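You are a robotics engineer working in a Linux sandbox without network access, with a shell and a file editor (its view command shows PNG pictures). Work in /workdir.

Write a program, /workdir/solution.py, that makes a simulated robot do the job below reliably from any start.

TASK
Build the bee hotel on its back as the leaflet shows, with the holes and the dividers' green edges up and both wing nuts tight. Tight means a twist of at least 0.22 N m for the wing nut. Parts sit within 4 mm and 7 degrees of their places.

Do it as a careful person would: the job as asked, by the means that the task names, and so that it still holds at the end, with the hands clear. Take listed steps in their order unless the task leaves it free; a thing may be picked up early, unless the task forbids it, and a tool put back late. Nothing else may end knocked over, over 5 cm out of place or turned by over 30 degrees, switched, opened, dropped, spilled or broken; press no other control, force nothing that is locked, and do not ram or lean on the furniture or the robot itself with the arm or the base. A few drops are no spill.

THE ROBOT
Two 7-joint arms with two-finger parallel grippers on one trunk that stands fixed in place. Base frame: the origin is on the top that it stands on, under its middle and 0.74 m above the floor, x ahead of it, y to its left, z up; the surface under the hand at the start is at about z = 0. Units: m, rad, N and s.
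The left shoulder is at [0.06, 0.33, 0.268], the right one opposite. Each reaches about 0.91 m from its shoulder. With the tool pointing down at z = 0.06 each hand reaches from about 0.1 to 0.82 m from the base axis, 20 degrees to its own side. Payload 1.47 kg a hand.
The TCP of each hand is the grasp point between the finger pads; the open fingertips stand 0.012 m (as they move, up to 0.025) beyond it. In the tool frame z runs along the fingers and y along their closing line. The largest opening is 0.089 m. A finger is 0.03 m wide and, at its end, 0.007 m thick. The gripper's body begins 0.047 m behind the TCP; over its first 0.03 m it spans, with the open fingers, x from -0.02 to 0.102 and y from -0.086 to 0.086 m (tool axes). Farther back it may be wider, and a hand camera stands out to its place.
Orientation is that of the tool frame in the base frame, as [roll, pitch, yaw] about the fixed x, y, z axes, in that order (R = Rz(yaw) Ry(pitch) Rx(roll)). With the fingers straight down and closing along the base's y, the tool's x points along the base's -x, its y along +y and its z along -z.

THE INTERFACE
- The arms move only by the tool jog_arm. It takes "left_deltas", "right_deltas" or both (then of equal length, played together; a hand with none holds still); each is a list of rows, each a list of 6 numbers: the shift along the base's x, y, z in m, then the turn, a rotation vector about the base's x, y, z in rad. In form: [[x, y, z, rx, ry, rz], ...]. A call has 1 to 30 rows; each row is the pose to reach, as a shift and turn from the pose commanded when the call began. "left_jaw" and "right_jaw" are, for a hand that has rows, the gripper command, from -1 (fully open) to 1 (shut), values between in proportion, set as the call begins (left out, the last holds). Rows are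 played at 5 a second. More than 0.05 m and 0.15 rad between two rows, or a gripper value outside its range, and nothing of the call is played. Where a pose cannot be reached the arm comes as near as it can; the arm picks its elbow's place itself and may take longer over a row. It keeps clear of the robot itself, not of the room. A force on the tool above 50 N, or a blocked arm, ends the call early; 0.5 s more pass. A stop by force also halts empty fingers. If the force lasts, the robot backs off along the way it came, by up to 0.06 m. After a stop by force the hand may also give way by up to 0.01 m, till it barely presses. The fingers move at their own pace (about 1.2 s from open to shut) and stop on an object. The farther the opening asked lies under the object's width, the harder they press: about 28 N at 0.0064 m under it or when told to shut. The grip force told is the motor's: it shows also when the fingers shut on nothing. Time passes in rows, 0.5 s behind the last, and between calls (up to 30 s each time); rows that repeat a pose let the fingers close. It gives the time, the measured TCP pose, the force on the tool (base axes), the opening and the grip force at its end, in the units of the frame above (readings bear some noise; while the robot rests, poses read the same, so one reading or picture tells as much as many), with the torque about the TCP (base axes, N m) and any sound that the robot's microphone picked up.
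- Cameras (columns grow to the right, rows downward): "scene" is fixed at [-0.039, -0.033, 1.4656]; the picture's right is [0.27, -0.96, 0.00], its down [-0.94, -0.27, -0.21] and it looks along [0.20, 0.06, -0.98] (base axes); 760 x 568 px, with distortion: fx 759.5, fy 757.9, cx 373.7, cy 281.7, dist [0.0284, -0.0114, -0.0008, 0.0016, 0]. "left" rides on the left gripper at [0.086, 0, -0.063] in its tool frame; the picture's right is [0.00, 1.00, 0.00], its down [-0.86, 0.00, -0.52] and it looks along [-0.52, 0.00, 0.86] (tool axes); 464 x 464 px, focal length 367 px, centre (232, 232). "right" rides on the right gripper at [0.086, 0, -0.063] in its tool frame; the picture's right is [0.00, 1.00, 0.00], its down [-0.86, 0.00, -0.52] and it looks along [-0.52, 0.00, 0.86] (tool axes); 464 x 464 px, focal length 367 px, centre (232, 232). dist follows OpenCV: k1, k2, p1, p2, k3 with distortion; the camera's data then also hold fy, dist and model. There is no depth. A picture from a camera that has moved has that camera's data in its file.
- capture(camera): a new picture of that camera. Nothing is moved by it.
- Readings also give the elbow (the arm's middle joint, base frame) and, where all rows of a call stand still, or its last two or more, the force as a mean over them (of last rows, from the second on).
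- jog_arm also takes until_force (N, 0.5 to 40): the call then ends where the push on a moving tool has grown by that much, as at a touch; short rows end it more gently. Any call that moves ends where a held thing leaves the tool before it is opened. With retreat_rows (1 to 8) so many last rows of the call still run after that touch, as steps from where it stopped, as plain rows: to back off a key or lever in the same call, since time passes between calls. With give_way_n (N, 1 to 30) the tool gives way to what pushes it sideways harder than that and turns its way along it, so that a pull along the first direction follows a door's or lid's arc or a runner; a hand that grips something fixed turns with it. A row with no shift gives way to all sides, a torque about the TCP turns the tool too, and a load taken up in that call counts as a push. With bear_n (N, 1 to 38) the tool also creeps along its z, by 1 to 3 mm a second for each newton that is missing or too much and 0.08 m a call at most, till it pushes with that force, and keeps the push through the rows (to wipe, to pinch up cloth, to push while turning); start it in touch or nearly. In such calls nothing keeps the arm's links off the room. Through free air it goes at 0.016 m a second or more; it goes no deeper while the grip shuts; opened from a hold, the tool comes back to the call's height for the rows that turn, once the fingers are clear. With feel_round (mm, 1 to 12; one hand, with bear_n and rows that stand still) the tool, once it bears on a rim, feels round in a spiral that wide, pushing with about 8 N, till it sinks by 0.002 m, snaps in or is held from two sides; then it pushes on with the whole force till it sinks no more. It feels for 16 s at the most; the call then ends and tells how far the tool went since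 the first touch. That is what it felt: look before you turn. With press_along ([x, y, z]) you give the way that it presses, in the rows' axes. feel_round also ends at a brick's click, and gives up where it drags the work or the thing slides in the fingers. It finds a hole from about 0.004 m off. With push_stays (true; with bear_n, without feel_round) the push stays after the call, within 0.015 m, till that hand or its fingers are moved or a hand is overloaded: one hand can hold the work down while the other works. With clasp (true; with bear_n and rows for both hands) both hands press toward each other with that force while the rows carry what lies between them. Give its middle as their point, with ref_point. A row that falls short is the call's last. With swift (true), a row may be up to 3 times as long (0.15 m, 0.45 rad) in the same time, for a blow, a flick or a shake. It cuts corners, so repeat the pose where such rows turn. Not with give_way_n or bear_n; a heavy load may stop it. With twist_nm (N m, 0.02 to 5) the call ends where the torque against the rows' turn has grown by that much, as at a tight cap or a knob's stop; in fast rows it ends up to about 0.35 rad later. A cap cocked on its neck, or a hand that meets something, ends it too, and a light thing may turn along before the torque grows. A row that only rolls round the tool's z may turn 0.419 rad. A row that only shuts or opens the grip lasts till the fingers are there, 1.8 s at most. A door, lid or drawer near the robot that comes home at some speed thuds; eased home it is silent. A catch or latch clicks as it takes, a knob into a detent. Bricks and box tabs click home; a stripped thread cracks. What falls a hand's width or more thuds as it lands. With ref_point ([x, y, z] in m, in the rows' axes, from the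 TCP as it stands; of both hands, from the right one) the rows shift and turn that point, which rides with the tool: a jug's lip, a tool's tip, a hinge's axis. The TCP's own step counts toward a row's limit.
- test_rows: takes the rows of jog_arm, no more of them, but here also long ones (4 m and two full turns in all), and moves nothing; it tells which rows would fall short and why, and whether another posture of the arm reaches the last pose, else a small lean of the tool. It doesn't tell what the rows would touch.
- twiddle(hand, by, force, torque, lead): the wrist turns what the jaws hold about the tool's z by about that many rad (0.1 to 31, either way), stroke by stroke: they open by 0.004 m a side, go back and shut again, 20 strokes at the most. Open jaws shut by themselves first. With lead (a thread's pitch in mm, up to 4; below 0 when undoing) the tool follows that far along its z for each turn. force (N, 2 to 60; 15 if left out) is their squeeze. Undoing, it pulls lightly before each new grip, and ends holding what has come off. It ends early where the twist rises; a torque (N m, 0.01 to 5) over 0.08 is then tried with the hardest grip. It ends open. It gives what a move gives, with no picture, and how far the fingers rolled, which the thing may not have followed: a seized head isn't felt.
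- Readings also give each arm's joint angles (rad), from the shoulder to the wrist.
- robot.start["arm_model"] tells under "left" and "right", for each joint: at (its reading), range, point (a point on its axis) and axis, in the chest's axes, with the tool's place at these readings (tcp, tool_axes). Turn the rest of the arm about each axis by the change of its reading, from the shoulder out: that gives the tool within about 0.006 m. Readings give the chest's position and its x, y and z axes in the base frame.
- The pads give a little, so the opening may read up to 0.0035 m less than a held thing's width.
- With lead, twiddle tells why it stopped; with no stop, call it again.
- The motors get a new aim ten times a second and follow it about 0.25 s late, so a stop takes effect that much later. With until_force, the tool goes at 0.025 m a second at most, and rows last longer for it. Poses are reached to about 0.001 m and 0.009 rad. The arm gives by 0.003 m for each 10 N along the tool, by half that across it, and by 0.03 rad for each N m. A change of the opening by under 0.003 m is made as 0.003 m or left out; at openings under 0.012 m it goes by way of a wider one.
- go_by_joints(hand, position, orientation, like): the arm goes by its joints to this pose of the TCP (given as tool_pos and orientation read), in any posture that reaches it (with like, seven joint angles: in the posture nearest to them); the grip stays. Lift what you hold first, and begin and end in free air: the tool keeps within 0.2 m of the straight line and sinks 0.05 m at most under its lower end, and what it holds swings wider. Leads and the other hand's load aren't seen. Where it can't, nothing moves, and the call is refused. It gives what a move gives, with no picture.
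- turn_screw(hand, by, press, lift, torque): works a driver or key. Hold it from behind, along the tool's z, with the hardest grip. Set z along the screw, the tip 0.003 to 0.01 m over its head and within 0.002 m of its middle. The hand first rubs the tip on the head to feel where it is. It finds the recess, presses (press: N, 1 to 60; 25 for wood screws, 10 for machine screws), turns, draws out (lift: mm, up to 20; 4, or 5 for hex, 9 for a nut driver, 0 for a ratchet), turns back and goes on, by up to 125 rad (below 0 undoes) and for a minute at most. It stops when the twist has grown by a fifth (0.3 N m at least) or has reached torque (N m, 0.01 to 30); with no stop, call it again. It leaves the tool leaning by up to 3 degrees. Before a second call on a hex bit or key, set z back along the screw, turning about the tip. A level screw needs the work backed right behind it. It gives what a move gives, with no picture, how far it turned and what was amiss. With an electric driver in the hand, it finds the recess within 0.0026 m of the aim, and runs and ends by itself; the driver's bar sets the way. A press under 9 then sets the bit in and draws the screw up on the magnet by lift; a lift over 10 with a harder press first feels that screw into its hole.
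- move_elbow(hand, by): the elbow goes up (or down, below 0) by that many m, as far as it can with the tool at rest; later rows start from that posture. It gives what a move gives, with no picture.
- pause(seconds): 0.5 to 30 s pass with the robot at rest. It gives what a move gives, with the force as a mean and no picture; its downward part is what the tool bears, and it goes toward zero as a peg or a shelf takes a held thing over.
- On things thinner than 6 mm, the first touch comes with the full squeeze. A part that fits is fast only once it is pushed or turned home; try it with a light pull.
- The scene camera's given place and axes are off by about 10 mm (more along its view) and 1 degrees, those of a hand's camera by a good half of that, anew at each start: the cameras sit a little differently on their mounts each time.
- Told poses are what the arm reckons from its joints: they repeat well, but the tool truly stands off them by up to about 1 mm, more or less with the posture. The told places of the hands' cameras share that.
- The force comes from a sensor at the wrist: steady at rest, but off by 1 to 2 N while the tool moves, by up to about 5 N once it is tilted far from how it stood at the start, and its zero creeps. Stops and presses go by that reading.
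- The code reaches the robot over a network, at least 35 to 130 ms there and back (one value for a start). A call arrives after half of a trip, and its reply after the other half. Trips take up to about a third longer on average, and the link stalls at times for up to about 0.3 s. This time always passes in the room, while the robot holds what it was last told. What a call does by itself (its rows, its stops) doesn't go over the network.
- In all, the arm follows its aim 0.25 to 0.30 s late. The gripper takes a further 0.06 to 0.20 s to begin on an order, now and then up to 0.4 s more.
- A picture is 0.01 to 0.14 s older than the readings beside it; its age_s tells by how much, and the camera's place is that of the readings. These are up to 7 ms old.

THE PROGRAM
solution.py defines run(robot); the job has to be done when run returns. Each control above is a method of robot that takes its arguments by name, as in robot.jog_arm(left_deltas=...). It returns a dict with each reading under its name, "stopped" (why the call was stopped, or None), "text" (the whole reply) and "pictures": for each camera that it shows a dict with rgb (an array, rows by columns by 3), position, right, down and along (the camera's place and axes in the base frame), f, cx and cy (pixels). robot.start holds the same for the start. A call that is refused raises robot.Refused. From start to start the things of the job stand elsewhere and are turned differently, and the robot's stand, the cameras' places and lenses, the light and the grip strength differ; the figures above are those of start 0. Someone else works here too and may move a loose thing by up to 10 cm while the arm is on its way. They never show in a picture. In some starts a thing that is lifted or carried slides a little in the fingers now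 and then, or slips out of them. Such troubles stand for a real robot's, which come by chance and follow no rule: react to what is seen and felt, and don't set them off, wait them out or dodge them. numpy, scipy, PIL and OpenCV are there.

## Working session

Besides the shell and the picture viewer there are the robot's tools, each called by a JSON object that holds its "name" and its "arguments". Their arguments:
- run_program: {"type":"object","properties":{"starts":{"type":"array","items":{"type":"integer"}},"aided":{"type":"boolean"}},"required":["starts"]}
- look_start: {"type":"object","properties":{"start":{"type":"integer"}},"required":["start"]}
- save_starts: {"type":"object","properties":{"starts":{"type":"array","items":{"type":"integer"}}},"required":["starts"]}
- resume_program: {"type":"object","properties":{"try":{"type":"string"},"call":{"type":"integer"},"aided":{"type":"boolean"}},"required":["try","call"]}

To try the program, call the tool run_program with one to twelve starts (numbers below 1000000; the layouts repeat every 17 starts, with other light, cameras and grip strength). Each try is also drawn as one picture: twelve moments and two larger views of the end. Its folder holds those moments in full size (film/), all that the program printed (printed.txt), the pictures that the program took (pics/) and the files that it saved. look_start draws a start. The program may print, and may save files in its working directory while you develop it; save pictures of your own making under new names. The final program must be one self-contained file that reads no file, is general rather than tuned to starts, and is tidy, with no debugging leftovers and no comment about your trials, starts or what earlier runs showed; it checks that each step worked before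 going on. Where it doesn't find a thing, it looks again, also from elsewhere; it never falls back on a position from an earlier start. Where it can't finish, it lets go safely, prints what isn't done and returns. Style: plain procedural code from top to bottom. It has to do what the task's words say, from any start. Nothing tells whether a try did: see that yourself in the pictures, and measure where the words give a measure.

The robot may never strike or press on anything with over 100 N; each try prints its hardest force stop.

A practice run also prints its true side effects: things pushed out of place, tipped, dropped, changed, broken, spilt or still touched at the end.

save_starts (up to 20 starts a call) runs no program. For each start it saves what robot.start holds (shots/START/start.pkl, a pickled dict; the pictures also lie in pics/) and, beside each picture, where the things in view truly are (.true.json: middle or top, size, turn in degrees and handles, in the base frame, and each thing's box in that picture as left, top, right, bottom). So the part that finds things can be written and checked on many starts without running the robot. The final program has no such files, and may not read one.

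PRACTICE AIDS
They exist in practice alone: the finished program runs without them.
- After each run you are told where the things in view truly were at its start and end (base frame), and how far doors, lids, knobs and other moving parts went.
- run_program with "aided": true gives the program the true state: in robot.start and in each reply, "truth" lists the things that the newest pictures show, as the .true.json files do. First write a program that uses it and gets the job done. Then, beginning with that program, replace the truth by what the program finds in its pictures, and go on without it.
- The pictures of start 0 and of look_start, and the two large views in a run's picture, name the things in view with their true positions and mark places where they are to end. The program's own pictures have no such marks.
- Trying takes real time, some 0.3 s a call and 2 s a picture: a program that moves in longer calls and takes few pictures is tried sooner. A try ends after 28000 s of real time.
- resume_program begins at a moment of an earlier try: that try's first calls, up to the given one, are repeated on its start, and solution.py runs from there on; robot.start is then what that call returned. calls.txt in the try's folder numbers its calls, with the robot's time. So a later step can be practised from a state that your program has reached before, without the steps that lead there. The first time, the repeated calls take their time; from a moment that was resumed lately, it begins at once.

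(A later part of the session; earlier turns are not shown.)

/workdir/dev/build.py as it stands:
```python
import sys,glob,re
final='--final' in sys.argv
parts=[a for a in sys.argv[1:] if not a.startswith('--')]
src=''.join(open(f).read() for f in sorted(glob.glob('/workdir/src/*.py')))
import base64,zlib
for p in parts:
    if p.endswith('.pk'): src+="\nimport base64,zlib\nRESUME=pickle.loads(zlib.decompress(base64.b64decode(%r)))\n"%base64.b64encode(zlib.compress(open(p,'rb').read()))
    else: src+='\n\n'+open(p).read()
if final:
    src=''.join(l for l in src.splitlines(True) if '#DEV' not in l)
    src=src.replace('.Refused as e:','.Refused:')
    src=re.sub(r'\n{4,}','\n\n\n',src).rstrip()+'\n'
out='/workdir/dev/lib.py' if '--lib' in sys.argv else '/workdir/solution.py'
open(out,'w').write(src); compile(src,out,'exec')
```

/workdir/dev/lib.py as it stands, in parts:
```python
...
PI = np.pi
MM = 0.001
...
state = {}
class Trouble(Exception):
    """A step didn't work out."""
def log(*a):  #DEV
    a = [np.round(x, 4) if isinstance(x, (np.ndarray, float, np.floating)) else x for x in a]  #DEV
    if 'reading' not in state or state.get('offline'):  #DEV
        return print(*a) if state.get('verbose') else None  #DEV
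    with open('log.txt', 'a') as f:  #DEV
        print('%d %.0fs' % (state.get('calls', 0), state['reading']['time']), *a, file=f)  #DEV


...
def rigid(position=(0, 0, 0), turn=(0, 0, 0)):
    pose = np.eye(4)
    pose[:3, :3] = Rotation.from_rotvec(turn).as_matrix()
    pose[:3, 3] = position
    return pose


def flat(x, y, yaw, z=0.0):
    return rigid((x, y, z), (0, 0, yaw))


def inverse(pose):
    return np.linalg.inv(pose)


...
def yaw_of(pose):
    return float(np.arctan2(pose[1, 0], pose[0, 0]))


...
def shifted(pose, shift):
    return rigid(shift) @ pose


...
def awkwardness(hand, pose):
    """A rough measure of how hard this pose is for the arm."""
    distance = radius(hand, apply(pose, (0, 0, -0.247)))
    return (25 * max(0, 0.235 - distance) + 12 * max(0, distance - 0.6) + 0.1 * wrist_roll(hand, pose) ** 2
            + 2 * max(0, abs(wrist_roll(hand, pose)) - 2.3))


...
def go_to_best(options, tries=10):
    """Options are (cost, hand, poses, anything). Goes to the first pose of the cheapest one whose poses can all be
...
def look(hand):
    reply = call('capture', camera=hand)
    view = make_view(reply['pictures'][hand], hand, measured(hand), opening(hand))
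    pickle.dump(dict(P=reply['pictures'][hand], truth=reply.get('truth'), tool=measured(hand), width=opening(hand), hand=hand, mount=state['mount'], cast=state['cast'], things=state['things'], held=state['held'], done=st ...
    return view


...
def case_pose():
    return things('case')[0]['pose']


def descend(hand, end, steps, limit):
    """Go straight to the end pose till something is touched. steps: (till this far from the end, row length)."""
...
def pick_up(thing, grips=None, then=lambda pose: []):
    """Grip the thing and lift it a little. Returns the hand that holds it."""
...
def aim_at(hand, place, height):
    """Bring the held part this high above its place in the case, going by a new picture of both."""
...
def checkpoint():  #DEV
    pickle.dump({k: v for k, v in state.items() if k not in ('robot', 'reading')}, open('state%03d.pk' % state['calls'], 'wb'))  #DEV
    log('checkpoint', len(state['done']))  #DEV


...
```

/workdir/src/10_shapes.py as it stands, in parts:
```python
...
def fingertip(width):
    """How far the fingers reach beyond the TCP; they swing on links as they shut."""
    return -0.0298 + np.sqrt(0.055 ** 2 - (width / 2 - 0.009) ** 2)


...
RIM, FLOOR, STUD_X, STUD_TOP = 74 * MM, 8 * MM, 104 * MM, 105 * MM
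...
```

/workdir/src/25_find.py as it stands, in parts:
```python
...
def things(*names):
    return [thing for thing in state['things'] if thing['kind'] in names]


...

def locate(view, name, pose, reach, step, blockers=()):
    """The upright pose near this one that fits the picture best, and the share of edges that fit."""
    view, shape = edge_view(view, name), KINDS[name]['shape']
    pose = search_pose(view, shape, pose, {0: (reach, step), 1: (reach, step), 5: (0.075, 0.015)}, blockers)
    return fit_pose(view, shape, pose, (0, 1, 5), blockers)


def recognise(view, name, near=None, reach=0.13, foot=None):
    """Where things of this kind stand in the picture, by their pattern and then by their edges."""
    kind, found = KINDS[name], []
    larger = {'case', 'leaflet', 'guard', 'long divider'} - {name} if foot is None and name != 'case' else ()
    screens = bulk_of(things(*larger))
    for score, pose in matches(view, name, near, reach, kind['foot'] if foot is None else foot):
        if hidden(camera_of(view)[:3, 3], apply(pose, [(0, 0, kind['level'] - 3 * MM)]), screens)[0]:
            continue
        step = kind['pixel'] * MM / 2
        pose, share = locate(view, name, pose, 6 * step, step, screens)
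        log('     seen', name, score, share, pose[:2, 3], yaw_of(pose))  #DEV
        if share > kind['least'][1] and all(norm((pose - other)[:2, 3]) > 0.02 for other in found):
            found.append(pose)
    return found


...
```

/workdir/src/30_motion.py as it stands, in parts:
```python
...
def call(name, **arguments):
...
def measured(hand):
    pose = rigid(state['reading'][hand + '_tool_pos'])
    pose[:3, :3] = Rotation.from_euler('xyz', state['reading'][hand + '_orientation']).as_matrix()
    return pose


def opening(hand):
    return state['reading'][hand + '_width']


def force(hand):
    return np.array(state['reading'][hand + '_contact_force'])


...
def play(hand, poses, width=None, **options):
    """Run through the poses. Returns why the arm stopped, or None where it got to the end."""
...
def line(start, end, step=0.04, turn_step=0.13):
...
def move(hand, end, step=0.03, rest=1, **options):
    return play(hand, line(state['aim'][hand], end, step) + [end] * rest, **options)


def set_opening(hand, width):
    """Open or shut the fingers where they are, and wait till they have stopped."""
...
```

View /workdir/tmp/a.png

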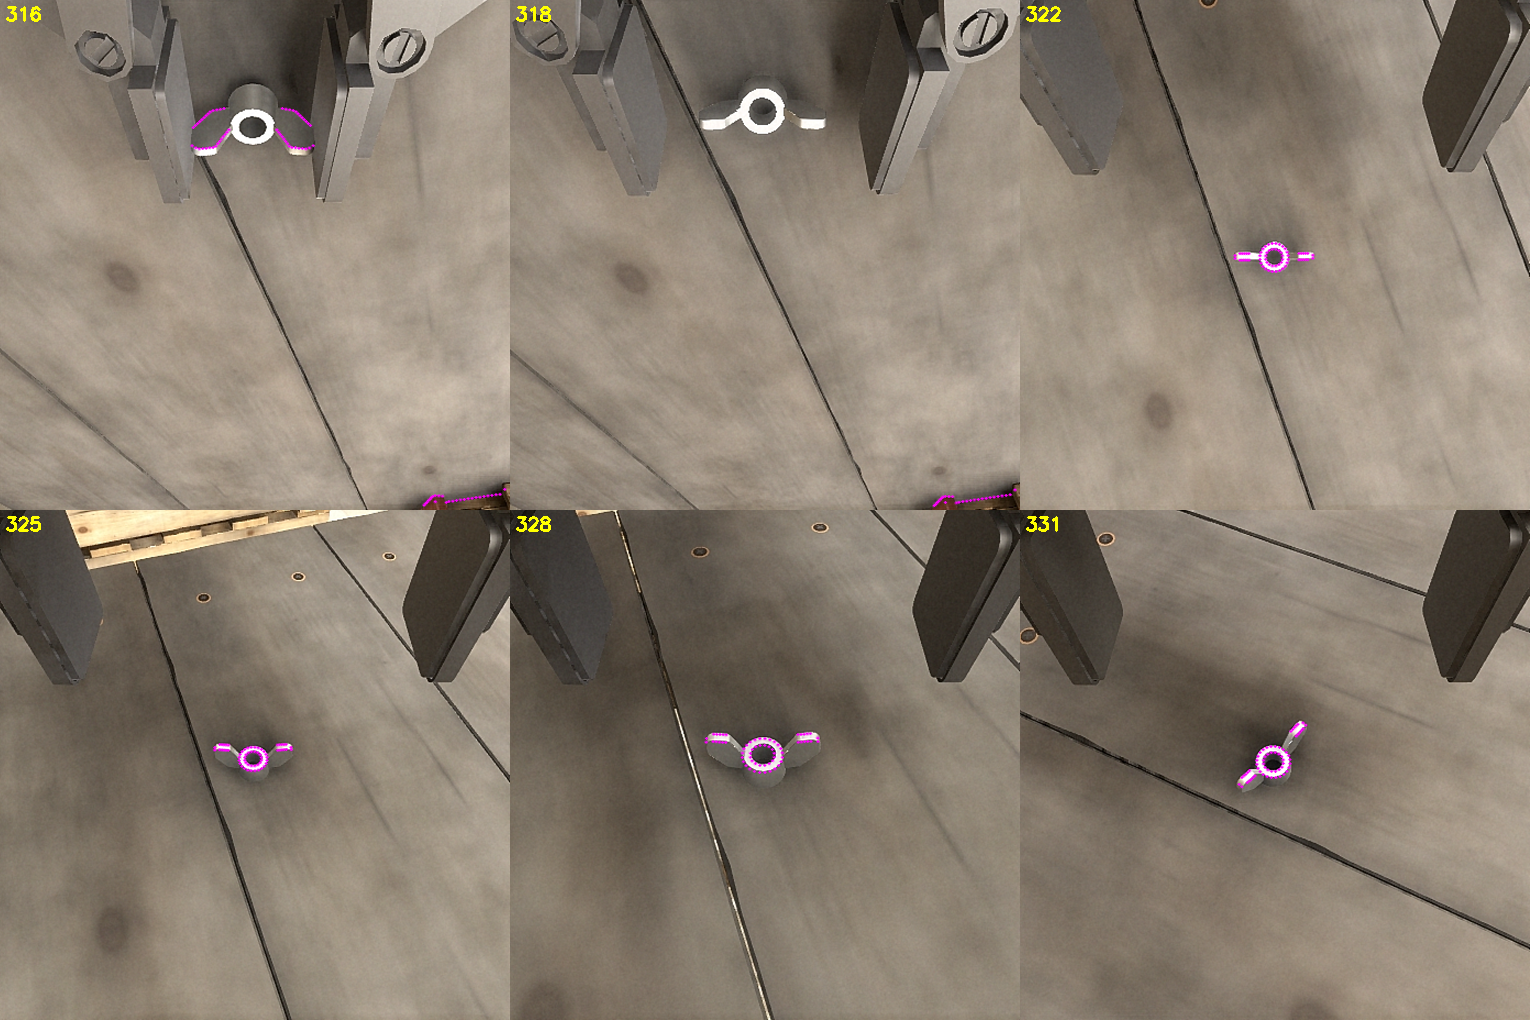

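```bash
cd /workdir && python3 - <<'E'
p='src/25_find.py'; s=open(p).read()
s=s.replace('''def locate(view, name, pose, reach, step, blockers=()):''','''def locate(view, name, pose, reach, step, blockers=(), turn=0.075):''')
s=s.replace('''5: (0.075, 0.015)}, blockers)''','''5: (turn, max(0.015, turn / 30))}, blockers)''')
s=s.replace('''locate(view, name, pose, 6 * step, step, screens)''','''locate(view, name, pose, 6 * step, step, screens, max(0.075, kind['period'] / kind['turns'] / 2))''')
open(p,'w').write(s)
E
cat > dev/x1.py <<'E'
def moment(hand): return np.array(state['reading'][hand+'_moment'])
def nuts(): return [(t['centre'],t['yaw'],t['tilt']) for t in state['truth'] if 'nut' in t['name'] or 'case' in t['name']]
def tell(tag,hand):
    log(tag, measured(hand)[:3,3]/MM, 'F', force(hand), 'M', moment(hand), 'w', opening(hand), 'q7', state['reading'][hand+'_joint angles'][6])
def fit_nut(stud):
    hand=pick_up(things('standing nut')[0])
    held=state['held']
    stud=case_pose()@flat(STUD_X,0,0,STUD_TOP)
    options=[]
    for x in (STUD_X,-STUD_X):
      for turn in np.arange(12)*PI/6:
        place=flat(x,0,turn,STUD_TOP)
        pose=case_pose()@place@inverse(held['grip'])
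        toward=np.cos(yaw_of(pose)-yaw_of(case_pose()))*-np.sign(x)
        options.append((awkwardness(hand,pose)-0.3*toward,hand,[shifted(pose,(0,0,0.04)),pose],place))
    o=go_to_best(options); place=o[3]
    log('place',place[:3,3],yaw_of(place),o[0])
    aim_at(hand,place,0.02)
    aim_at(hand,place,0.004)
    look(hand); log(nuts()); tell('above',hand)
    checkpoint()
    start=state['aim'][hand]
    descend(hand,shifted(start,(0,0,-0.012)),[(0,0.0007)],3)
    tell('touch',hand); look(hand); log(nuts())
    checkpoint()
    r=call('twiddle',hand=hand,by=6.28,lead=1.25,force=15); log(r['text'])
    tell('twiddled',hand); look(hand); log(nuts())
    raise Trouble('stop')
E
python3 dev/build.py runs/012_start0/state319.pk dev/x1.py
```

```text
(no output)
```

{"name": "resume_program", "arguments": {"try": "012_start0", "call": 318, "aided": true}}

```text
start 0: the program ran to its end; ended at 501 s after 26 calls; force stops 0; side effects: none; picture: runs/013_start0/film.png
truly, at the start (base frame, m): hotel case middle [0.408, 0.051, 0.053], turned -87.0 degrees; long divider middle [0.318, 0.35, 0.039], turned -90.0 degrees; short divider middle [0.242, 0.35, 0.039], turned -90.0 degrees; short divider middle [0.28, 0.35, 0.039], turned -90.0 degrees; drilled block middle [0.203, 0.121, 0.033], turned 138.0 degrees; drilled block middle [0.512, -0.115, 0.033], turned -31.0 degrees; drilled log middle [0.254, -0.283, 0.033], turned -4.0 degrees; drilled log middle [0.364, -0.208, 0.033], turned -82.0 degrees; cane bundle middle [0.272, -0.195, 0.033], turned 85.0 degrees; cane bundle middle [0.147, -0.131, 0.033], turned -136.0 degrees; mesh guard middle [0.45, 0.432, 0.01], turned 97.0 degrees; wing nut middle [0.217, -0.047, 0.008], turned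 -136.0 degrees; wing nut middle [0.312, -0.359, 0.008], turned 93.0 degrees
truly, at the end (base frame, m): hotel case middle [0.407, 0.052, 0.053], turned -88.0 degrees; long divider middle [0.376, 0.051, 0.041], turned 92.0 degrees; short divider middle [0.376, 0.022, 0.041], turned 2.0 degrees; short divider middle [0.374, 0.078, 0.041], turned 2.0 degrees; drilled block middle [0.351, -0.008, 0.041], turned 91.0 degrees; drilled block middle [0.401, 0.108, 0.041], turned -88.0 degrees; drilled log middle [0.346, 0.104, 0.041], turned -35.0 degrees; drilled log middle [0.406, -0.004, 0.041], turned -154.0 degrees; cane bundle middle [0.348, 0.049, 0.041], turned 86.0 degrees; cane bundle middle [0.404, 0.052, 0.041], turned -81.0 degrees; mesh guard middle [0.376, 0.05, 0.086], turned -88.0 degrees; wing nut middle [0.217, -0.047, 0.008], turned -136.0 degrees; wing nut middle [0.38, -0.054, 0.113], turned 152.0 degrees; leaflet middle [0.659, 0.16, 0.133], turned -88.0 degrees
Not finished: stop
```

```bash
cd /workdir && cat runs/013_start0/log.txt | cut -c1-1500; ls runs/013_start0
```

```text
319 448s checkpoint 10
321 449s pick standing nut right cost 0.196 at [ 0.48 -0.4 ] lean 0.0
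322 449s      seen lying nut 0.6401 0.0547 [ 0.403  -0.4711] -1.9091
322 449s      seen standing nut 0.9355 0.9688 [ 0.4795 -0.4015] -0.334
325 452s    near 0.032 0.9531 [-0.1471  0.0446] 0.0047 TRUE [-0.6 -0.4 -0.5] yaw -0.1 tilt 0
327 455s    near 0 0.9375 [ 0.1019 -0.5837] 0.0 TRUE [-0.7 -1.  -0.5] yaw -0.1 tilt 0
329 458s    width 0.0377 force [ 0.2 -0.2  0.1]
332 463s place [0.104 0.    0.105] -2.0944 -0.2447
333 463s    in hand 0.9375 [ 0.4 -0.1  0.8] [-0.  -0.3 -0.4] width 0.0377 TRUE [-0.4 -0.9  0.1] yaw -0.7 tilt 1
333 463s    case 0.8658 [ 0.478  -0.5632] 0.2211 TRUE [ 0.2 -0.4  0.5] yaw -0.2 tilt 0
335 464s    in hand 0.9219 [-0.2  0.   0.1] [0.  0.1 0. ] width 0.0377 TRUE [0.6 0.  0.4] yaw -0.7 tilt 1
335 464s    case 0.7873 [-0.2976 -0.2151] -0.0843 TRUE [ 0.4 -0.7  0.5] yaw -0.1 tilt 0
337 465s    in hand 0.9264 [ 0.2 -0.  -0.2] [-0.   0.1 -0.1] width 0.0377 TRUE [-0.1 -0.9  0.6] yaw -0.3 tilt 0
337 465s    case 0.8135 [ 0.0108 -0.0062] 0.0182 TRUE [ 0.4 -0.7  0.5] yaw -0.1 tilt 0
339 467s    in hand 0.9219 [ 0.  0. -0.] [-0.   0.1 -0. ] width 0.0377 TRUE [-0.3 -0.7  0.2] yaw -0.4 tilt 0
339 467s    case 0.8256 [-0.6524  0.6305] -0.1981 TRUE [-0.2 -1.2  0.5] yaw 0.1 tilt 0
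341 468s [([0.407, 0.051, 0.053], -87.0, 0), ([0.217, -0.047, 0.008], -136.0, 90), ([0.381, -0.054, 0.12], 152.0, 0)]
341 468s above [380.8 -53.6 141.2] F [ 0.1 -0.3 -0.2] M [ 0.06  0.   -0.01] w 0.0377 q7 -0.112
341 468s checkpoint 10
342 470s    stop: stopped in row 9 (right hand): the force on the tool changed by as much as was asked; the commanded pose now l
342 470s touch [380.4 -53.8 135.4] F [-1.5 -1.7  1.1] M [ 0.01  0.03 -0.01] w 0.0377 q7 -0.117
343 470s [([0.407, 0.051, 0.053], -87.0, 0), ([0.217, -0.047, 0.008], -136.0, 90), ([0.38, -0.054, 0.114], 152.0, 0)]
343 470s checkpoint 10
344 501s time: 500.7
left_tool_pos: [0.2498, 0.7, 0.33]
left_orientation: [-3.14, 0.0, 1.096]
left_contact_force: [-0.3, -0.2, 0.0]
left_mean force: [-0.36, -0.11, 0.02]
left_moment: [0.02, -0.06, 0.0]
left_width: 0.0888
left_grasp_force: 0.0
left_joint angles: [0.421, -0.726, -1.077, 1.932, -0.625, 1.602, 0.548]
left_elbow: [-0.082, 0.4442, 0.504]
right_tool_pos: [0.3802, -0.0533, 0.1334]
right_orientation: [-3.134, -0.002, 1.089]
right_contact_force: [0.2, 0.1, 0.1]
right_mean force: [0.19, -0.17, -0.15]
right_moment: [0.0, 0.04, -0.01]
right_width: 0.0552
right_grasp_force: 0.0
right_joint angles: [-0.838, 0.592, 1.635, 2.311, -0.709, 1.007, 0.152]
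right_elbow: [0.206, -0.4138, 0.5129]
chest position: [0.0, -0.0002, 0.268]
chest axes: [[1.0, 0.0, 0.0], [0.0, 1.0, 0.0], [0.0, 0.0, 1.0]]
fingers rolled: 6.283
strokes: 4
344 501s twiddled [380.2 -53.3 133.4] F [0.2 0.1 0.1] M [ 0.    0.04 -0.01] w 0.0552 q7 0.152
345 501s [([0.407, 0.052, 0.053], -88.0, 0), ([0.217, -0.047, 0.008], -136.0, 90), ([0.38, -0.054, 0.113], 152.0, 0)]
calls.txt
film
film.png
log.txt
pics
printed.txt
solution.py
state319.pk
state341.pk
state343.pk
v322_right.pkl
v325_right.pkl
v327_right.pkl
v333_right.pkl
v335_right.pkl
v337_right.pkl
v339_right.pkl
v341_right.pkl
v343_right.pkl
v345_right.pkl
```

```bash
cd /workdir && python3 dev/build.py --lib && python3 dev/tools.py 013 3 1.1 327 333 337 341 343 345; grep -n "" runs/013_start0/calls.txt | tail -5
```

```text
340:340 467.9 s capture
341:341 470.3 s jog_arm
342:342 470.4 s capture
343:343 500.7 s twiddle
344:344 500.8 s capture
```

View /workdir/tmp/a.png

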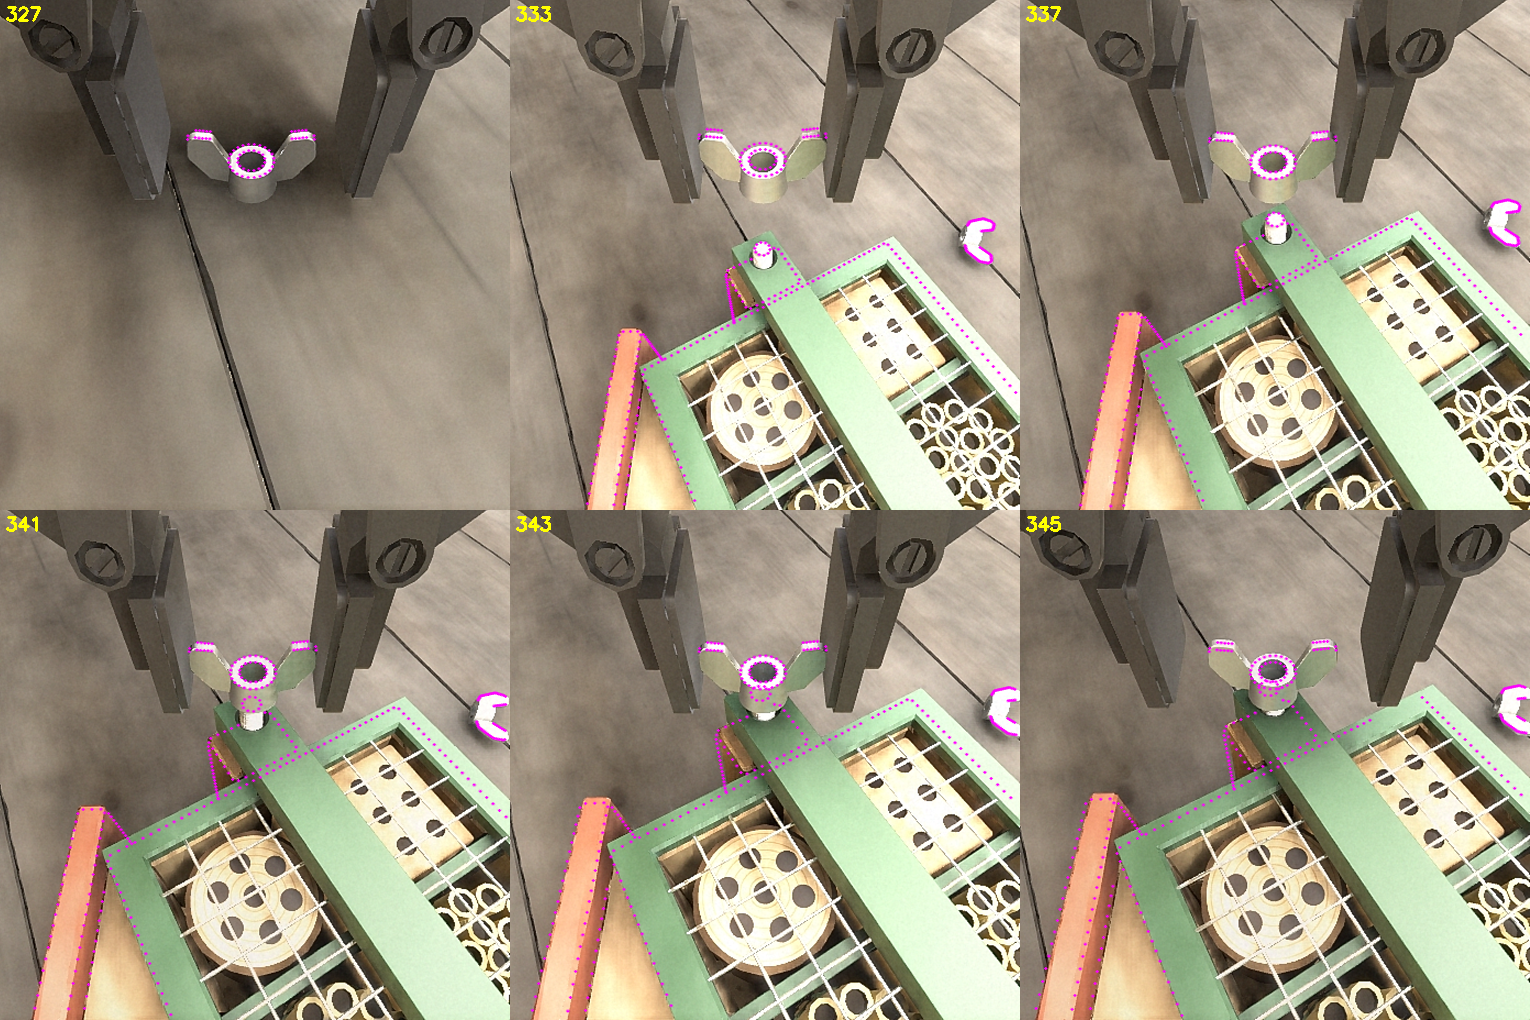

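```bash
cd /workdir && cat > dev/x1.py <<'E'
def moment(hand): return np.array(state['reading'][hand+'_moment'])
def nuts(): return [(t['centre'],t['yaw'],t['tilt']) for t in state['truth'] if ('nut' in t['name'] and t['centre'][2]>0.02) or 'case' in t['name'] or 'guard' in t['name']]
def tell(tag,hand):
    log(tag, measured(hand)[:3,3]/MM, 'F', force(hand), 'M', moment(hand), 'w', opening(hand), 'q7', state['reading'][hand+'_joint angles'][6], 'head',yaw_of(measured(hand)))
def twist(hand,angle,sink,step=0.35,**o):
    start=state['aim'][hand]; n=int(np.ceil(abs(angle)/step))
    poses=[start@rigid((0,0,sink*s),(0,0,angle*s)) for s in np.arange(1,n+1)/n]
    return play(hand,poses+poses[-1:],**o)
def fit_nut(stud):
    state['calls']=342
    hand='right'
    tell('start',hand)
    twist(hand,-1.3,0); tell('back',hand)
    for i in range(20):
        st=twist(hand,PI,0.625*MM,twist_nm=0.15); tell('turned',hand)
        if i in (0,1):
            s=state['aim'][hand]
            play(hand,line(s,shifted(s,(0,0,0.002)),0.0005)+[shifted(s,(0,0,0.002))]*2); tell('pull',hand)
            play(hand,[s,s])
        if st: break
        set_opening(hand,0.048)
        twist(hand,-PI,0)
        if i%3==0: look(hand); log(nuts())
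        set_opening(hand,0); tell('shut',hand)
    look(hand); log(nuts())
    checkpoint()
    raise Trouble('stop')
E
python3 dev/build.py runs/013_start0/state343.pk dev/x1.py
```

```text
(no output)
```

{"name": "resume_program", "arguments": {"try": "013_start0", "call": 342, "aided": true}}

```text
start 0: the program ran to its end; ended at 610 s after 95 calls; force stops 0; side effects: bh nut1 is still touched; picture: runs/014_start0/film.png
truly, at the start (base frame, m): hotel case middle [0.408, 0.051, 0.053], turned -87.0 degrees; long divider middle [0.318, 0.35, 0.039], turned -90.0 degrees; short divider middle [0.242, 0.35, 0.039], turned -90.0 degrees; short divider middle [0.28, 0.35, 0.039], turned -90.0 degrees; drilled block middle [0.203, 0.121, 0.033], turned 138.0 degrees; drilled block middle [0.512, -0.115, 0.033], turned -31.0 degrees; drilled log middle [0.254, -0.283, 0.033], turned -4.0 degrees; drilled log middle [0.364, -0.208, 0.033], turned -82.0 degrees; cane bundle middle [0.272, -0.195, 0.033], turned 85.0 degrees; cane bundle middle [0.147, -0.131, 0.033], turned -136.0 degrees; mesh guard middle [0.45, 0.432, 0.01], turned 97.0 degrees; wing nut middle [0.217, -0.047, 0.008], turned -136.0 degrees; wing nut middle [0.312, -0.359, 0.008], turned 93.0 degrees
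truly, at the end (base frame, m): hotel case middle [0.408, 0.052, 0.053], turned -88.0 degrees; long divider middle [0.377, 0.051, 0.041], turned 92.0 degrees; short divider middle [0.377, 0.022, 0.041], turned 2.0 degrees; short divider middle [0.375, 0.079, 0.041], turned 2.0 degrees; drilled block middle [0.351, -0.006, 0.041], turned 91.0 degrees; drilled block middle [0.402, 0.109, 0.041], turned -89.0 degrees; drilled log middle [0.347, 0.105, 0.041], turned -35.0 degrees; drilled log middle [0.406, -0.004, 0.041], turned -154.0 degrees; cane bundle middle [0.349, 0.049, 0.041], turned 86.0 degrees; cane bundle middle [0.405, 0.052, 0.041], turned -81.0 degrees; mesh guard middle [0.377, 0.05, 0.086], turned -88.0 degrees; wing nut middle [0.217, -0.047, 0.008], turned -136.0 degrees; wing nut middle [0.38, -0.053, 0.106], turned 117.0 degrees; leaflet middle [0.659, 0.16, 0.133], turned -88.0 degrees
Not finished: stop
```

```bash
cd /workdir && cat runs/014_start0/log.txt | cut -c1-250
```

```text
343 470s checkpoint 10
342 470s start [380.2 -53.7 135.4] F [-1.4 -1.9  0.8] M [ 0.02  0.02 -0.02] w 0.0377 q7 -0.117 head 1.089
343 472s    stop: stopped in row 4 (right hand): the held thing left the tool; the commanded pose is now the measured one
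343 472s back [381.1 -53.6 136.4] F [ 0.3 -0.4  0.3] M [ 0.04  0.03 -0.01] w 0.0156 q7 -0.96 head 2.171
345 475s turned [382.5 -55.1 138.8] F [-1.3 -6.7  9.5] M [-0.26  0.01  0.04] w 0.0031 q7 1.77 head -0.974
346 477s pull [382.5 -55.2 138.8] F [ 1.3 -4.4  3.2] M [-0.1  -0.02  0.02] w 0.0029 q7 1.772 head -0.974
351 483s [([0.407, 0.051, 0.053], -87.0, 0), ([0.376, 0.049, 0.086], -87.0, 0), ([0.382, -0.054, 0.113], -56.0, 0)]
353 486s shut [381.3 -52.6 138.7] F [-1.4 -1.6  6.6] M [0.02 0.08 0.03] w 0.0031 q7 -0.887 head 2.171
355 490s turned [383.  -54.9 137.8] F [-0.7 -6.1  8.7] M [-0.19  0.02  0.02] w 0.0031 q7 1.78 head -0.971
356 492s pull [382.9 -55.  137.8] F [ 2.4 -2.8  2.2] M [-0.1  -0.05  0.02] w 0.0029 q7 1.785 head -0.97
362 500s shut [381.1 -52.5 138. ] F [-1.4 -0.9  6.2] M [-0.01  0.02 -0.01] w 0.0029 q7 -0.864 head 2.173
364 504s turned [382.7 -55.4 137. ] F [ 0.  -6.2  8.9] M [-0.23  0.03  0.02] w 0.0031 q7 1.789 head -0.974
369 512s shut [380.8 -53.3 137.5] F [-1.6 -1.1  6.3] M [-0.02  0.06 -0.04] w 0.0029 q7 -0.84 head 2.171
371 515s turned [382.3 -54.9 136.6] F [-2.9 -7.9 10.6] M [-0.2   0.04  0.03] w 0.0031 q7 1.775 head -0.967
375 520s [([0.407, 0.051, 0.053], -87.0, 0), ([0.376, 0.049, 0.086], -87.0, 0), ([0.382, -0.054, 0.111], 125.0, 0)]
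377 523s shut [381.4 -53.2 136.6] F [-1.1 -1.4  7.3] M [-0.06  0.05 -0.03] w 0.0029 q7 -0.833 head 2.171
379 527s turned [382.6 -55.  135.9] F [-2.8 -7.6 11. ] M [-0.2   0.02  0.04] w 0.0031 q7 1.782 head -0.974
384 534s shut [381.2 -53.5 132.7] F [ 0.4  0.5 -0.1] M [ 0.01 -0.01  0.  ] w 0.0161 q7 -0.819 head 2.169
386 538s turned [380.7 -54.7 131.9] F [-0.4 -3.6  2.5] M [0.01 0.   0.02] w 0.0161 q7 1.777 head -0.972
391 545s shut [380.6 -54.  131.6] F [-1.8 -1.6 -0.2] M [-0.01  0.06  0.  ] w 0.0161 q7 -0.813 head 2.173
393 548s turned [380.4 -53.6 131. ] F [-0.5  0.  -0.1] M [ 0.01  0.03 -0.02] w 0.0161 q7 1.777 head -0.969
397 553s [([0.407, 0.052, 0.053], -87.0, 0), ([0.376, 0.049, 0.086], -88.0, 0), ([0.381, -0.054, 0.109], -54.0, 0)]
399 556s shut [380.8 -53.7 131.8] F [-0.6 -0.6  0. ] M [-0.02  0.05 -0.01] w 0.0161 q7 -0.817 head 2.171
401 559s turned [382.2 -53.7 133.9] F [-2.9 -3.3  9.8] M [-0.09  0.1   0.01] w 0.0031 q7 1.789 head -0.979
406 567s shut [381.6 -53.1 130.6] F [0.7 1.2 0.3] M [-0.03 -0.03  0.  ] w 0.0161 q7 -0.81 head 2.169
408 571s turned [380.8 -52.4 129.7] F [0.1 2.6 0. ] M [ 0.1   0.02 -0.03] w 0.0161 q7 1.77 head -0.974
413 578s shut [381.3 -53.5 129.6] F [ 0.4  0.3 -0.1] M [0.03 0.01 0.  ] w 0.0161 q7 -0.813 head 2.171
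415 581s turned [380.5 -53.5 128.8] F [-0.4 -0.1  0.2] M [0.03 0.02 0.02] w 0.0161 q7 1.763 head -0.972
419 586s [([0.407, 0.052, 0.053], -87.0, 0), ([0.376, 0.05, 0.086], -88.0, 0), ([0.381, -0.053, 0.107], 126.0, 0)]
421 588s shut [381.2 -53.4 129.2] F [-0.8 -0.7 -0.3] M [-0.02 -0.01 -0.01] w 0.0161 q7 -0.81 head 2.168
423 591s turned [380.4 -53.3 128.6] F [-0.3  0.5  0. ] M [-0.08  0.   -0.01] w 0.0149 q7 1.765 head -0.971
428 599s shut [380.6 -53.4 128.7] F [-0.7 -0.4 -0.1] M [-0.02  0.05  0.  ] w 0.0149 q7 -0.81 head 2.173
430 602s turned [380.3 -53.4 128. ] F [0.  3.3 0. ] M [-0.03  0.01  0.09] w 0.0149 q7 1.768 head -0.969
435 609s shut [381.  -53.4 127.9] F [-0.1  0.1  0.1] M [-0.04  0.    0.02] w 0.0149 q7 -0.819 head 2.173
436 610s    stop: stopped in row 3 (right hand): the torque grew by the amount asked; the commanded pose is now the measured one
436 610s turned [380.5 -53.8 127.7] F [-0.9 -1.   0.5] M [-0.01  0.01 -0.16] w 0.0161 q7 -0.613 head 1.932
437 610s [([0.408, 0.052, 0.053], -88.0, 0), ([0.377, 0.05, 0.086], -88.0, 0), ([0.38, -0.053, 0.106], 117.0, 0)]
437 610s checkpoint 10
```

```bash
cd /workdir && tail -3 runs/014_start0/calls.txt && python3 - <<'E'
s=open('dev/x1.py').read()
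s=s[:s.index('def fit_nut')]+'''def fit_nut(stud):
    hand='right'
    set_opening(hand,0.03)
    a=state['aim'][hand]; a=shifted(a,(0,0,0.096+0.012+fingertip(0.003)-a[2,3]))
    move(hand,a); tell('up',hand); look(hand)
    set_opening(hand,0); tell('shut',hand)
    for i in range(40):
        st=twist(hand,0.04,0); tell('turned',hand)
        if state['reading'].get('sound'): log(state['reading']['text'][-200:])
        if i%6==5: look(hand); log(nuts())
    log(state['reading']['text'])
    raise Trouble('stop')
'''
open('dev/x1.py','w').write(s)
E
python3 dev/build.py runs/014_start0/state437.pk dev/x1.py
```

```text
435 609.4 s jog_arm
436 610.4 s jog_arm
437 610.4 s capture
```

{"name": "resume_program", "arguments": {"try": "014_start0", "call": 437, "aided": true}}

```text
start 0: the program ran to its end; ended at 657 s after 51 calls; force stops 0; side effects: bh nut1 is still touched; picture: runs/015_start0/film.png
truly, at the start (base frame, m): hotel case middle [0.408, 0.051, 0.053], turned -87.0 degrees; long divider middle [0.318, 0.35, 0.039], turned -90.0 degrees; short divider middle [0.242, 0.35, 0.039], turned -90.0 degrees; short divider middle [0.28, 0.35, 0.039], turned -90.0 degrees; drilled block middle [0.203, 0.121, 0.033], turned 138.0 degrees; drilled block middle [0.512, -0.115, 0.033], turned -31.0 degrees; drilled log middle [0.254, -0.283, 0.033], turned -4.0 degrees; drilled log middle [0.364, -0.208, 0.033], turned -82.0 degrees; cane bundle middle [0.272, -0.195, 0.033], turned 85.0 degrees; cane bundle middle [0.147, -0.131, 0.033], turned -136.0 degrees; mesh guard middle [0.45, 0.432, 0.01], turned 97.0 degrees; wing nut middle [0.217, -0.047, 0.008], turned -136.0 degrees; wing nut middle [0.312, -0.359, 0.008],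 turned 93.0 degrees
truly, at the end (base frame, m): hotel case middle [0.489, -0.036, 0.053], turned -155.0 degrees; short divider middle [0.451, -0.019, 0.041], turned -65.0 degrees; short divider middle [0.502, 0.005, 0.041], turned -65.0 degrees; drilled block middle [0.414, -0.007, 0.041], turned 24.0 degrees; drilled block middle [0.539, -0.007, 0.041], turned -155.0 degrees; drilled log middle [0.516, 0.043, 0.041], turned -98.0 degrees; drilled log middle [0.439, -0.057, 0.041], turned 141.0 degrees; cane bundle middle [0.464, 0.017, 0.041], turned 19.0 degrees; cane bundle middle [0.49, -0.032, 0.041], turned -144.0 degrees; mesh guard middle [0.475, -0.008, 0.086], turned -156.0 degrees; wing nut middle [0.217, -0.047, 0.008], turned -136.0 degrees; wing nut middle [0.382, -0.051, 0.106], turned 29.0 degrees; leaflet middle [0.68, 0.161, 0.133], turned -83.0 degrees
Not finished: stop
```

```bash
cd /workdir && cat runs/015_start0/log.txt | cut -c1-200 | head -60
```

```text
437 610s checkpoint 10
439 613s up [380.7 -53.9 133. ] F [-0.2  0.1  0.1] M [ 0.   -0.03 -0.01] w 0.0295 q7 -0.625 head 1.94
442 615s shut [379.  -53.2 132.8] F [-2.7  1.4  0.1] M [-0.06  0.01  0.55] w 0.0036 q7 -0.641 head 1.96
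443 616s turned [379.1 -52.7 132.8] F [-4.2 -1.   1.1] M [0.21 0.21 0.53] w 0.0036 q7 -0.606 head 1.922
444 617s turned [379.1 -52.3 132.8] F [-3.2  2.   0. ] M [-0.17 -0.05  0.53] w 0.0036 q7 -0.578 head 1.886
445 618s turned [379.5 -52.6 132.8] F [-2.7  3.   0.4] M [-0.09 -0.01  0.55] w 0.0036 q7 -0.539 head 1.843
446 619s turned [379.4 -52.5 132.8] F [-2.8  1.7  0.2] M [-0.13 -0.02  0.49] w 0.0036 q7 -0.503 head 1.799
447 620s turned [379.3 -52.4 132.8] F [-3.4  3.1  0.1] M [-0.16 -0.06  0.47] w 0.0036 q7 -0.469 head 1.761
448 621s turned [379.2 -52.3 132.8] F [-2.8  2.9 -0.1] M [0.3  0.11 0.57] w 0.0036 q7 -0.438 head 1.721
449 621s [([0.428, 0.045, 0.053], -100.0, 0), ([0.397, 0.05, 0.086], -101.0, 0), ([0.379, -0.051, 0.106], 100.0, 0)]
450 622s turned [379.5 -52.5 132.7] F [-4.1  1.7  0.7] M [0.05 0.12 0.52] w 0.0036 q7 -0.407 head 1.681
451 623s turned [379.6 -52.5 132.7] F [-3.2  2.   0.2] M [-0.18  0.06  0.55] w 0.0036 q7 -0.374 head 1.642
452 624s turned [379.4 -52.4 132.7] F [-2.3  2.4  0. ] M [-0.06  0.06  0.56] w 0.0036 q7 -0.333 head 1.599
453 625s turned [379.3 -52.3 132.7] F [-2.8  2.6 -0.1] M [-0.11  0.05  0.55] w 0.0036 q7 -0.307 head 1.564
454 626s turned [379.4 -52.6 132.8] F [-2.9  1.3  0.4] M [-0.18  0.02  0.58] w 0.0036 q7 -0.271 head 1.52
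455 628s turned [379.2 -52.3 132.8] F [-3.7  1.   0. ] M [0.18 0.03 0.54] w 0.0036 q7 -0.241 head 1.483
456 628s [([0.446, 0.034, 0.053], -111.0, 0), ([0.417, 0.045, 0.086], -112.0, 0), ([0.379, -0.051, 0.106], 86.0, 0)]
457 629s turned [379.5 -52.9 132.8] F [-3.4 -0.5  1.6] M [0.27 0.08 0.56] w 0.0036 q7 -0.206 head 1.44
458 630s turned [379.5 -52.7 132.8] F [-2.4  2.7 -0.1] M [-0.09  0.09  0.5 ] w 0.0036 q7 -0.175 head 1.403
459 631s turned [379.5 -52.3 132.8] F [-2.5  2.8  0.1] M [-0.16  0.09  0.53] w 0.0036 q7 -0.145 head 1.365
460 632s turned [379.7 -52.2 132.9] F [-2.3  3.7  0.2] M [-0.02  0.04  0.5 ] w 0.0036 q7 -0.094 head 1.318
461 633s turned [380.  -52.3 132.9] F [-3.5  2.7  0. ] M [0.06 0.02 0.54] w 0.0036 q7 -0.065 head 1.281
462 634s turned [379.7 -52.3 132.9] F [-1.9  3.2  0.1] M [-0.19  0.12  0.52] w 0.0036 q7 -0.035 head 1.244
463 634s [([0.463, 0.019, 0.053], -123.0, 0), ([0.437, 0.035, 0.086], -123.0, 0), ([0.38, -0.051, 0.106], 72.0, 0)]
464 635s turned [380.9 -53.5 132.8] F [-4.5 -1.4  7.9] M [ 0.07 -0.03  0.31] w 0.0031 q7 0.009 head 1.189
465 636s turned [380.5 -53.1 132.9] F [-2.3  0.8  0.4] M [ 0.26 -0.03  0.54] w 0.0036 q7 0.033 head 1.159
466 637s turned [380.3 -52.9 132.9] F [-2.3  1.4  0.4] M [ 0.27 -0.02  0.57] w 0.0036 q7 0.068 head 1.121
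467 638s turned [380.1 -52.9 132.9] F [-1.2  4.1 -0.1] M [-0.12  0.11  0.54] w 0.0036 q7 0.101 head 1.079
468 639s turned [380.  -52.9 133. ] F [-3.9  1.1  0.5] M [0.08 0.04 0.68] w 0.0043 q7 0.127 head 1.045
469 640s turned [380.1 -52.  132.9] F [-4.   1.9  0.6] M [0.04 0.09 0.71] w 0.0048 q7 0.161 head 1.004
470 640s [([0.471, 0.01, 0.053], -130.0, 0), ([0.446, 0.028, 0.086], -130.0, 0), ([0.381, -0.051, 0.106], 61.0, 0)]
471 641s turned [379.8 -52.8 133.1] F [-3.1  1.9  0.5] M [0.04 0.05 0.7 ] w 0.0043 q7 0.19 head 0.965
472 642s turned [379.8 -52.6 133.1] F [-3.9  1.5  1. ] M [0.   0.1  0.73] w 0.0053 q7 0.222 head 0.928
473 643s turned [380.2 -52.3 133.1] F [-4.8  2.2  4.9] M [0.17 0.12 0.71] w 0.0048 q7 0.253 head 0.887
474 644s turned [379.9 -52.1 133. ] F [-3.9  2.6  0.2] M [0.09 0.03 0.67] w 0.0043 q7 0.284 head 0.846
475 645s turned [380.  -52.4 133.1] F [-1.4  4.3  0. ] M [0.09 0.06 0.67] w 0.0041 q7 0.318 head 0.805
476 646s turned [380.2 -51.6 133.1] F [-2.8  2.9 -0.1] M [ 0.12 -0.06  0.64] w 0.0036 q7 0.351 head 0.765
477 646s [([0.483, -0.012, 0.053], -143.0, 0), ([0.463, 0.012, 0.086], -143.0, 0), ([0.381, -0.051, 0.106], 45.0, 0)]
478 647s turned [380.  -52.1 133.2] F [-1.3  3.7  0. ] M [ 0.17 -0.04  0.64] w 0.0041 q7 0.38 head 0.723
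479 648s turned [379.9 -52.2 133.2] F [-3.6  3.9  1.4] M [0.13 0.04 0.7 ] w 0.0043 q7 0.41 head 0.684
480 649s turned [380.7 -51.9 133.3] F [-3.2  3.4  4. ] M [ 0.17 -0.03  0.71] w 0.0041 q7 0.44 head 0.646
481 650s turned [380.7 -52.1 133.3] F [-1.4  2.8  1.2] M [0.   0.05 0.71] w 0.0048 q7 0.468 head 0.611
482 652s turned [381.  -51.6 133.3] F [-1.9  4.8  0.1] M [ 0.13 -0.04  0.69] w 0.0043 q7 0.501 head 0.567
483 652s turned [380.6 -52.3 133.3] F [-0.8  4.5  0.5] M [ 0.15 -0.04  0.68] w 0.0043 q7 0.532 head 0.527
484 652s [([0.489, -0.032, 0.053], -153.0, 0), ([0.474, -0.004, 0.086], -153.0, 0), ([0.382, -0.051, 0.106], 33.0, 0)]
485 654s turned [380.7 -52.1 133.3] F [-1.7  2.2  1.7] M [0.02 0.09 0.73] w 0.0053 q7 0.559 head 0.489
486 655s turned [380.4 -52.1 133.3] F [-1.7  3.  -0.3] M [ 0.06 -0.1   0.75] w 0.0055 q7 0.586 head 0.454
487 656s turned [380.3 -52.1 133.4] F [-2.3  3.9  1.5] M [0.12 0.   0.79] w 0.0065 q7 0.62 head 0.412
488 657s turned [380.2 -52.1 133.4] F [-2.2  2.2  2.4] M [0.   0.14 0.81] w 0.0067 q7 0.649 head 0.376
488 657s time: 656.7
left_tool_pos: [0.2496, 0.7, 0.3299]
left_orientation: [-3.14, 0.0, 1.096]
left_contact_force: [-0.5, -0.1, 0.1]
left_moment: [0.02, -0.07, 0.0]
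left_width: 0.0888
left_grasp_force: 0.1
left_joint angles: [0.419, -0.723, -1.077, 1.932, -0.623, 1.6, 0.545]
left_elbow: [-0.0811, 0.4432, 0.5038]
right_tool_pos: [0.3802, -0.0521, 0.1334]
right_orientation: [-3.136, -0.005, 0.376]
```

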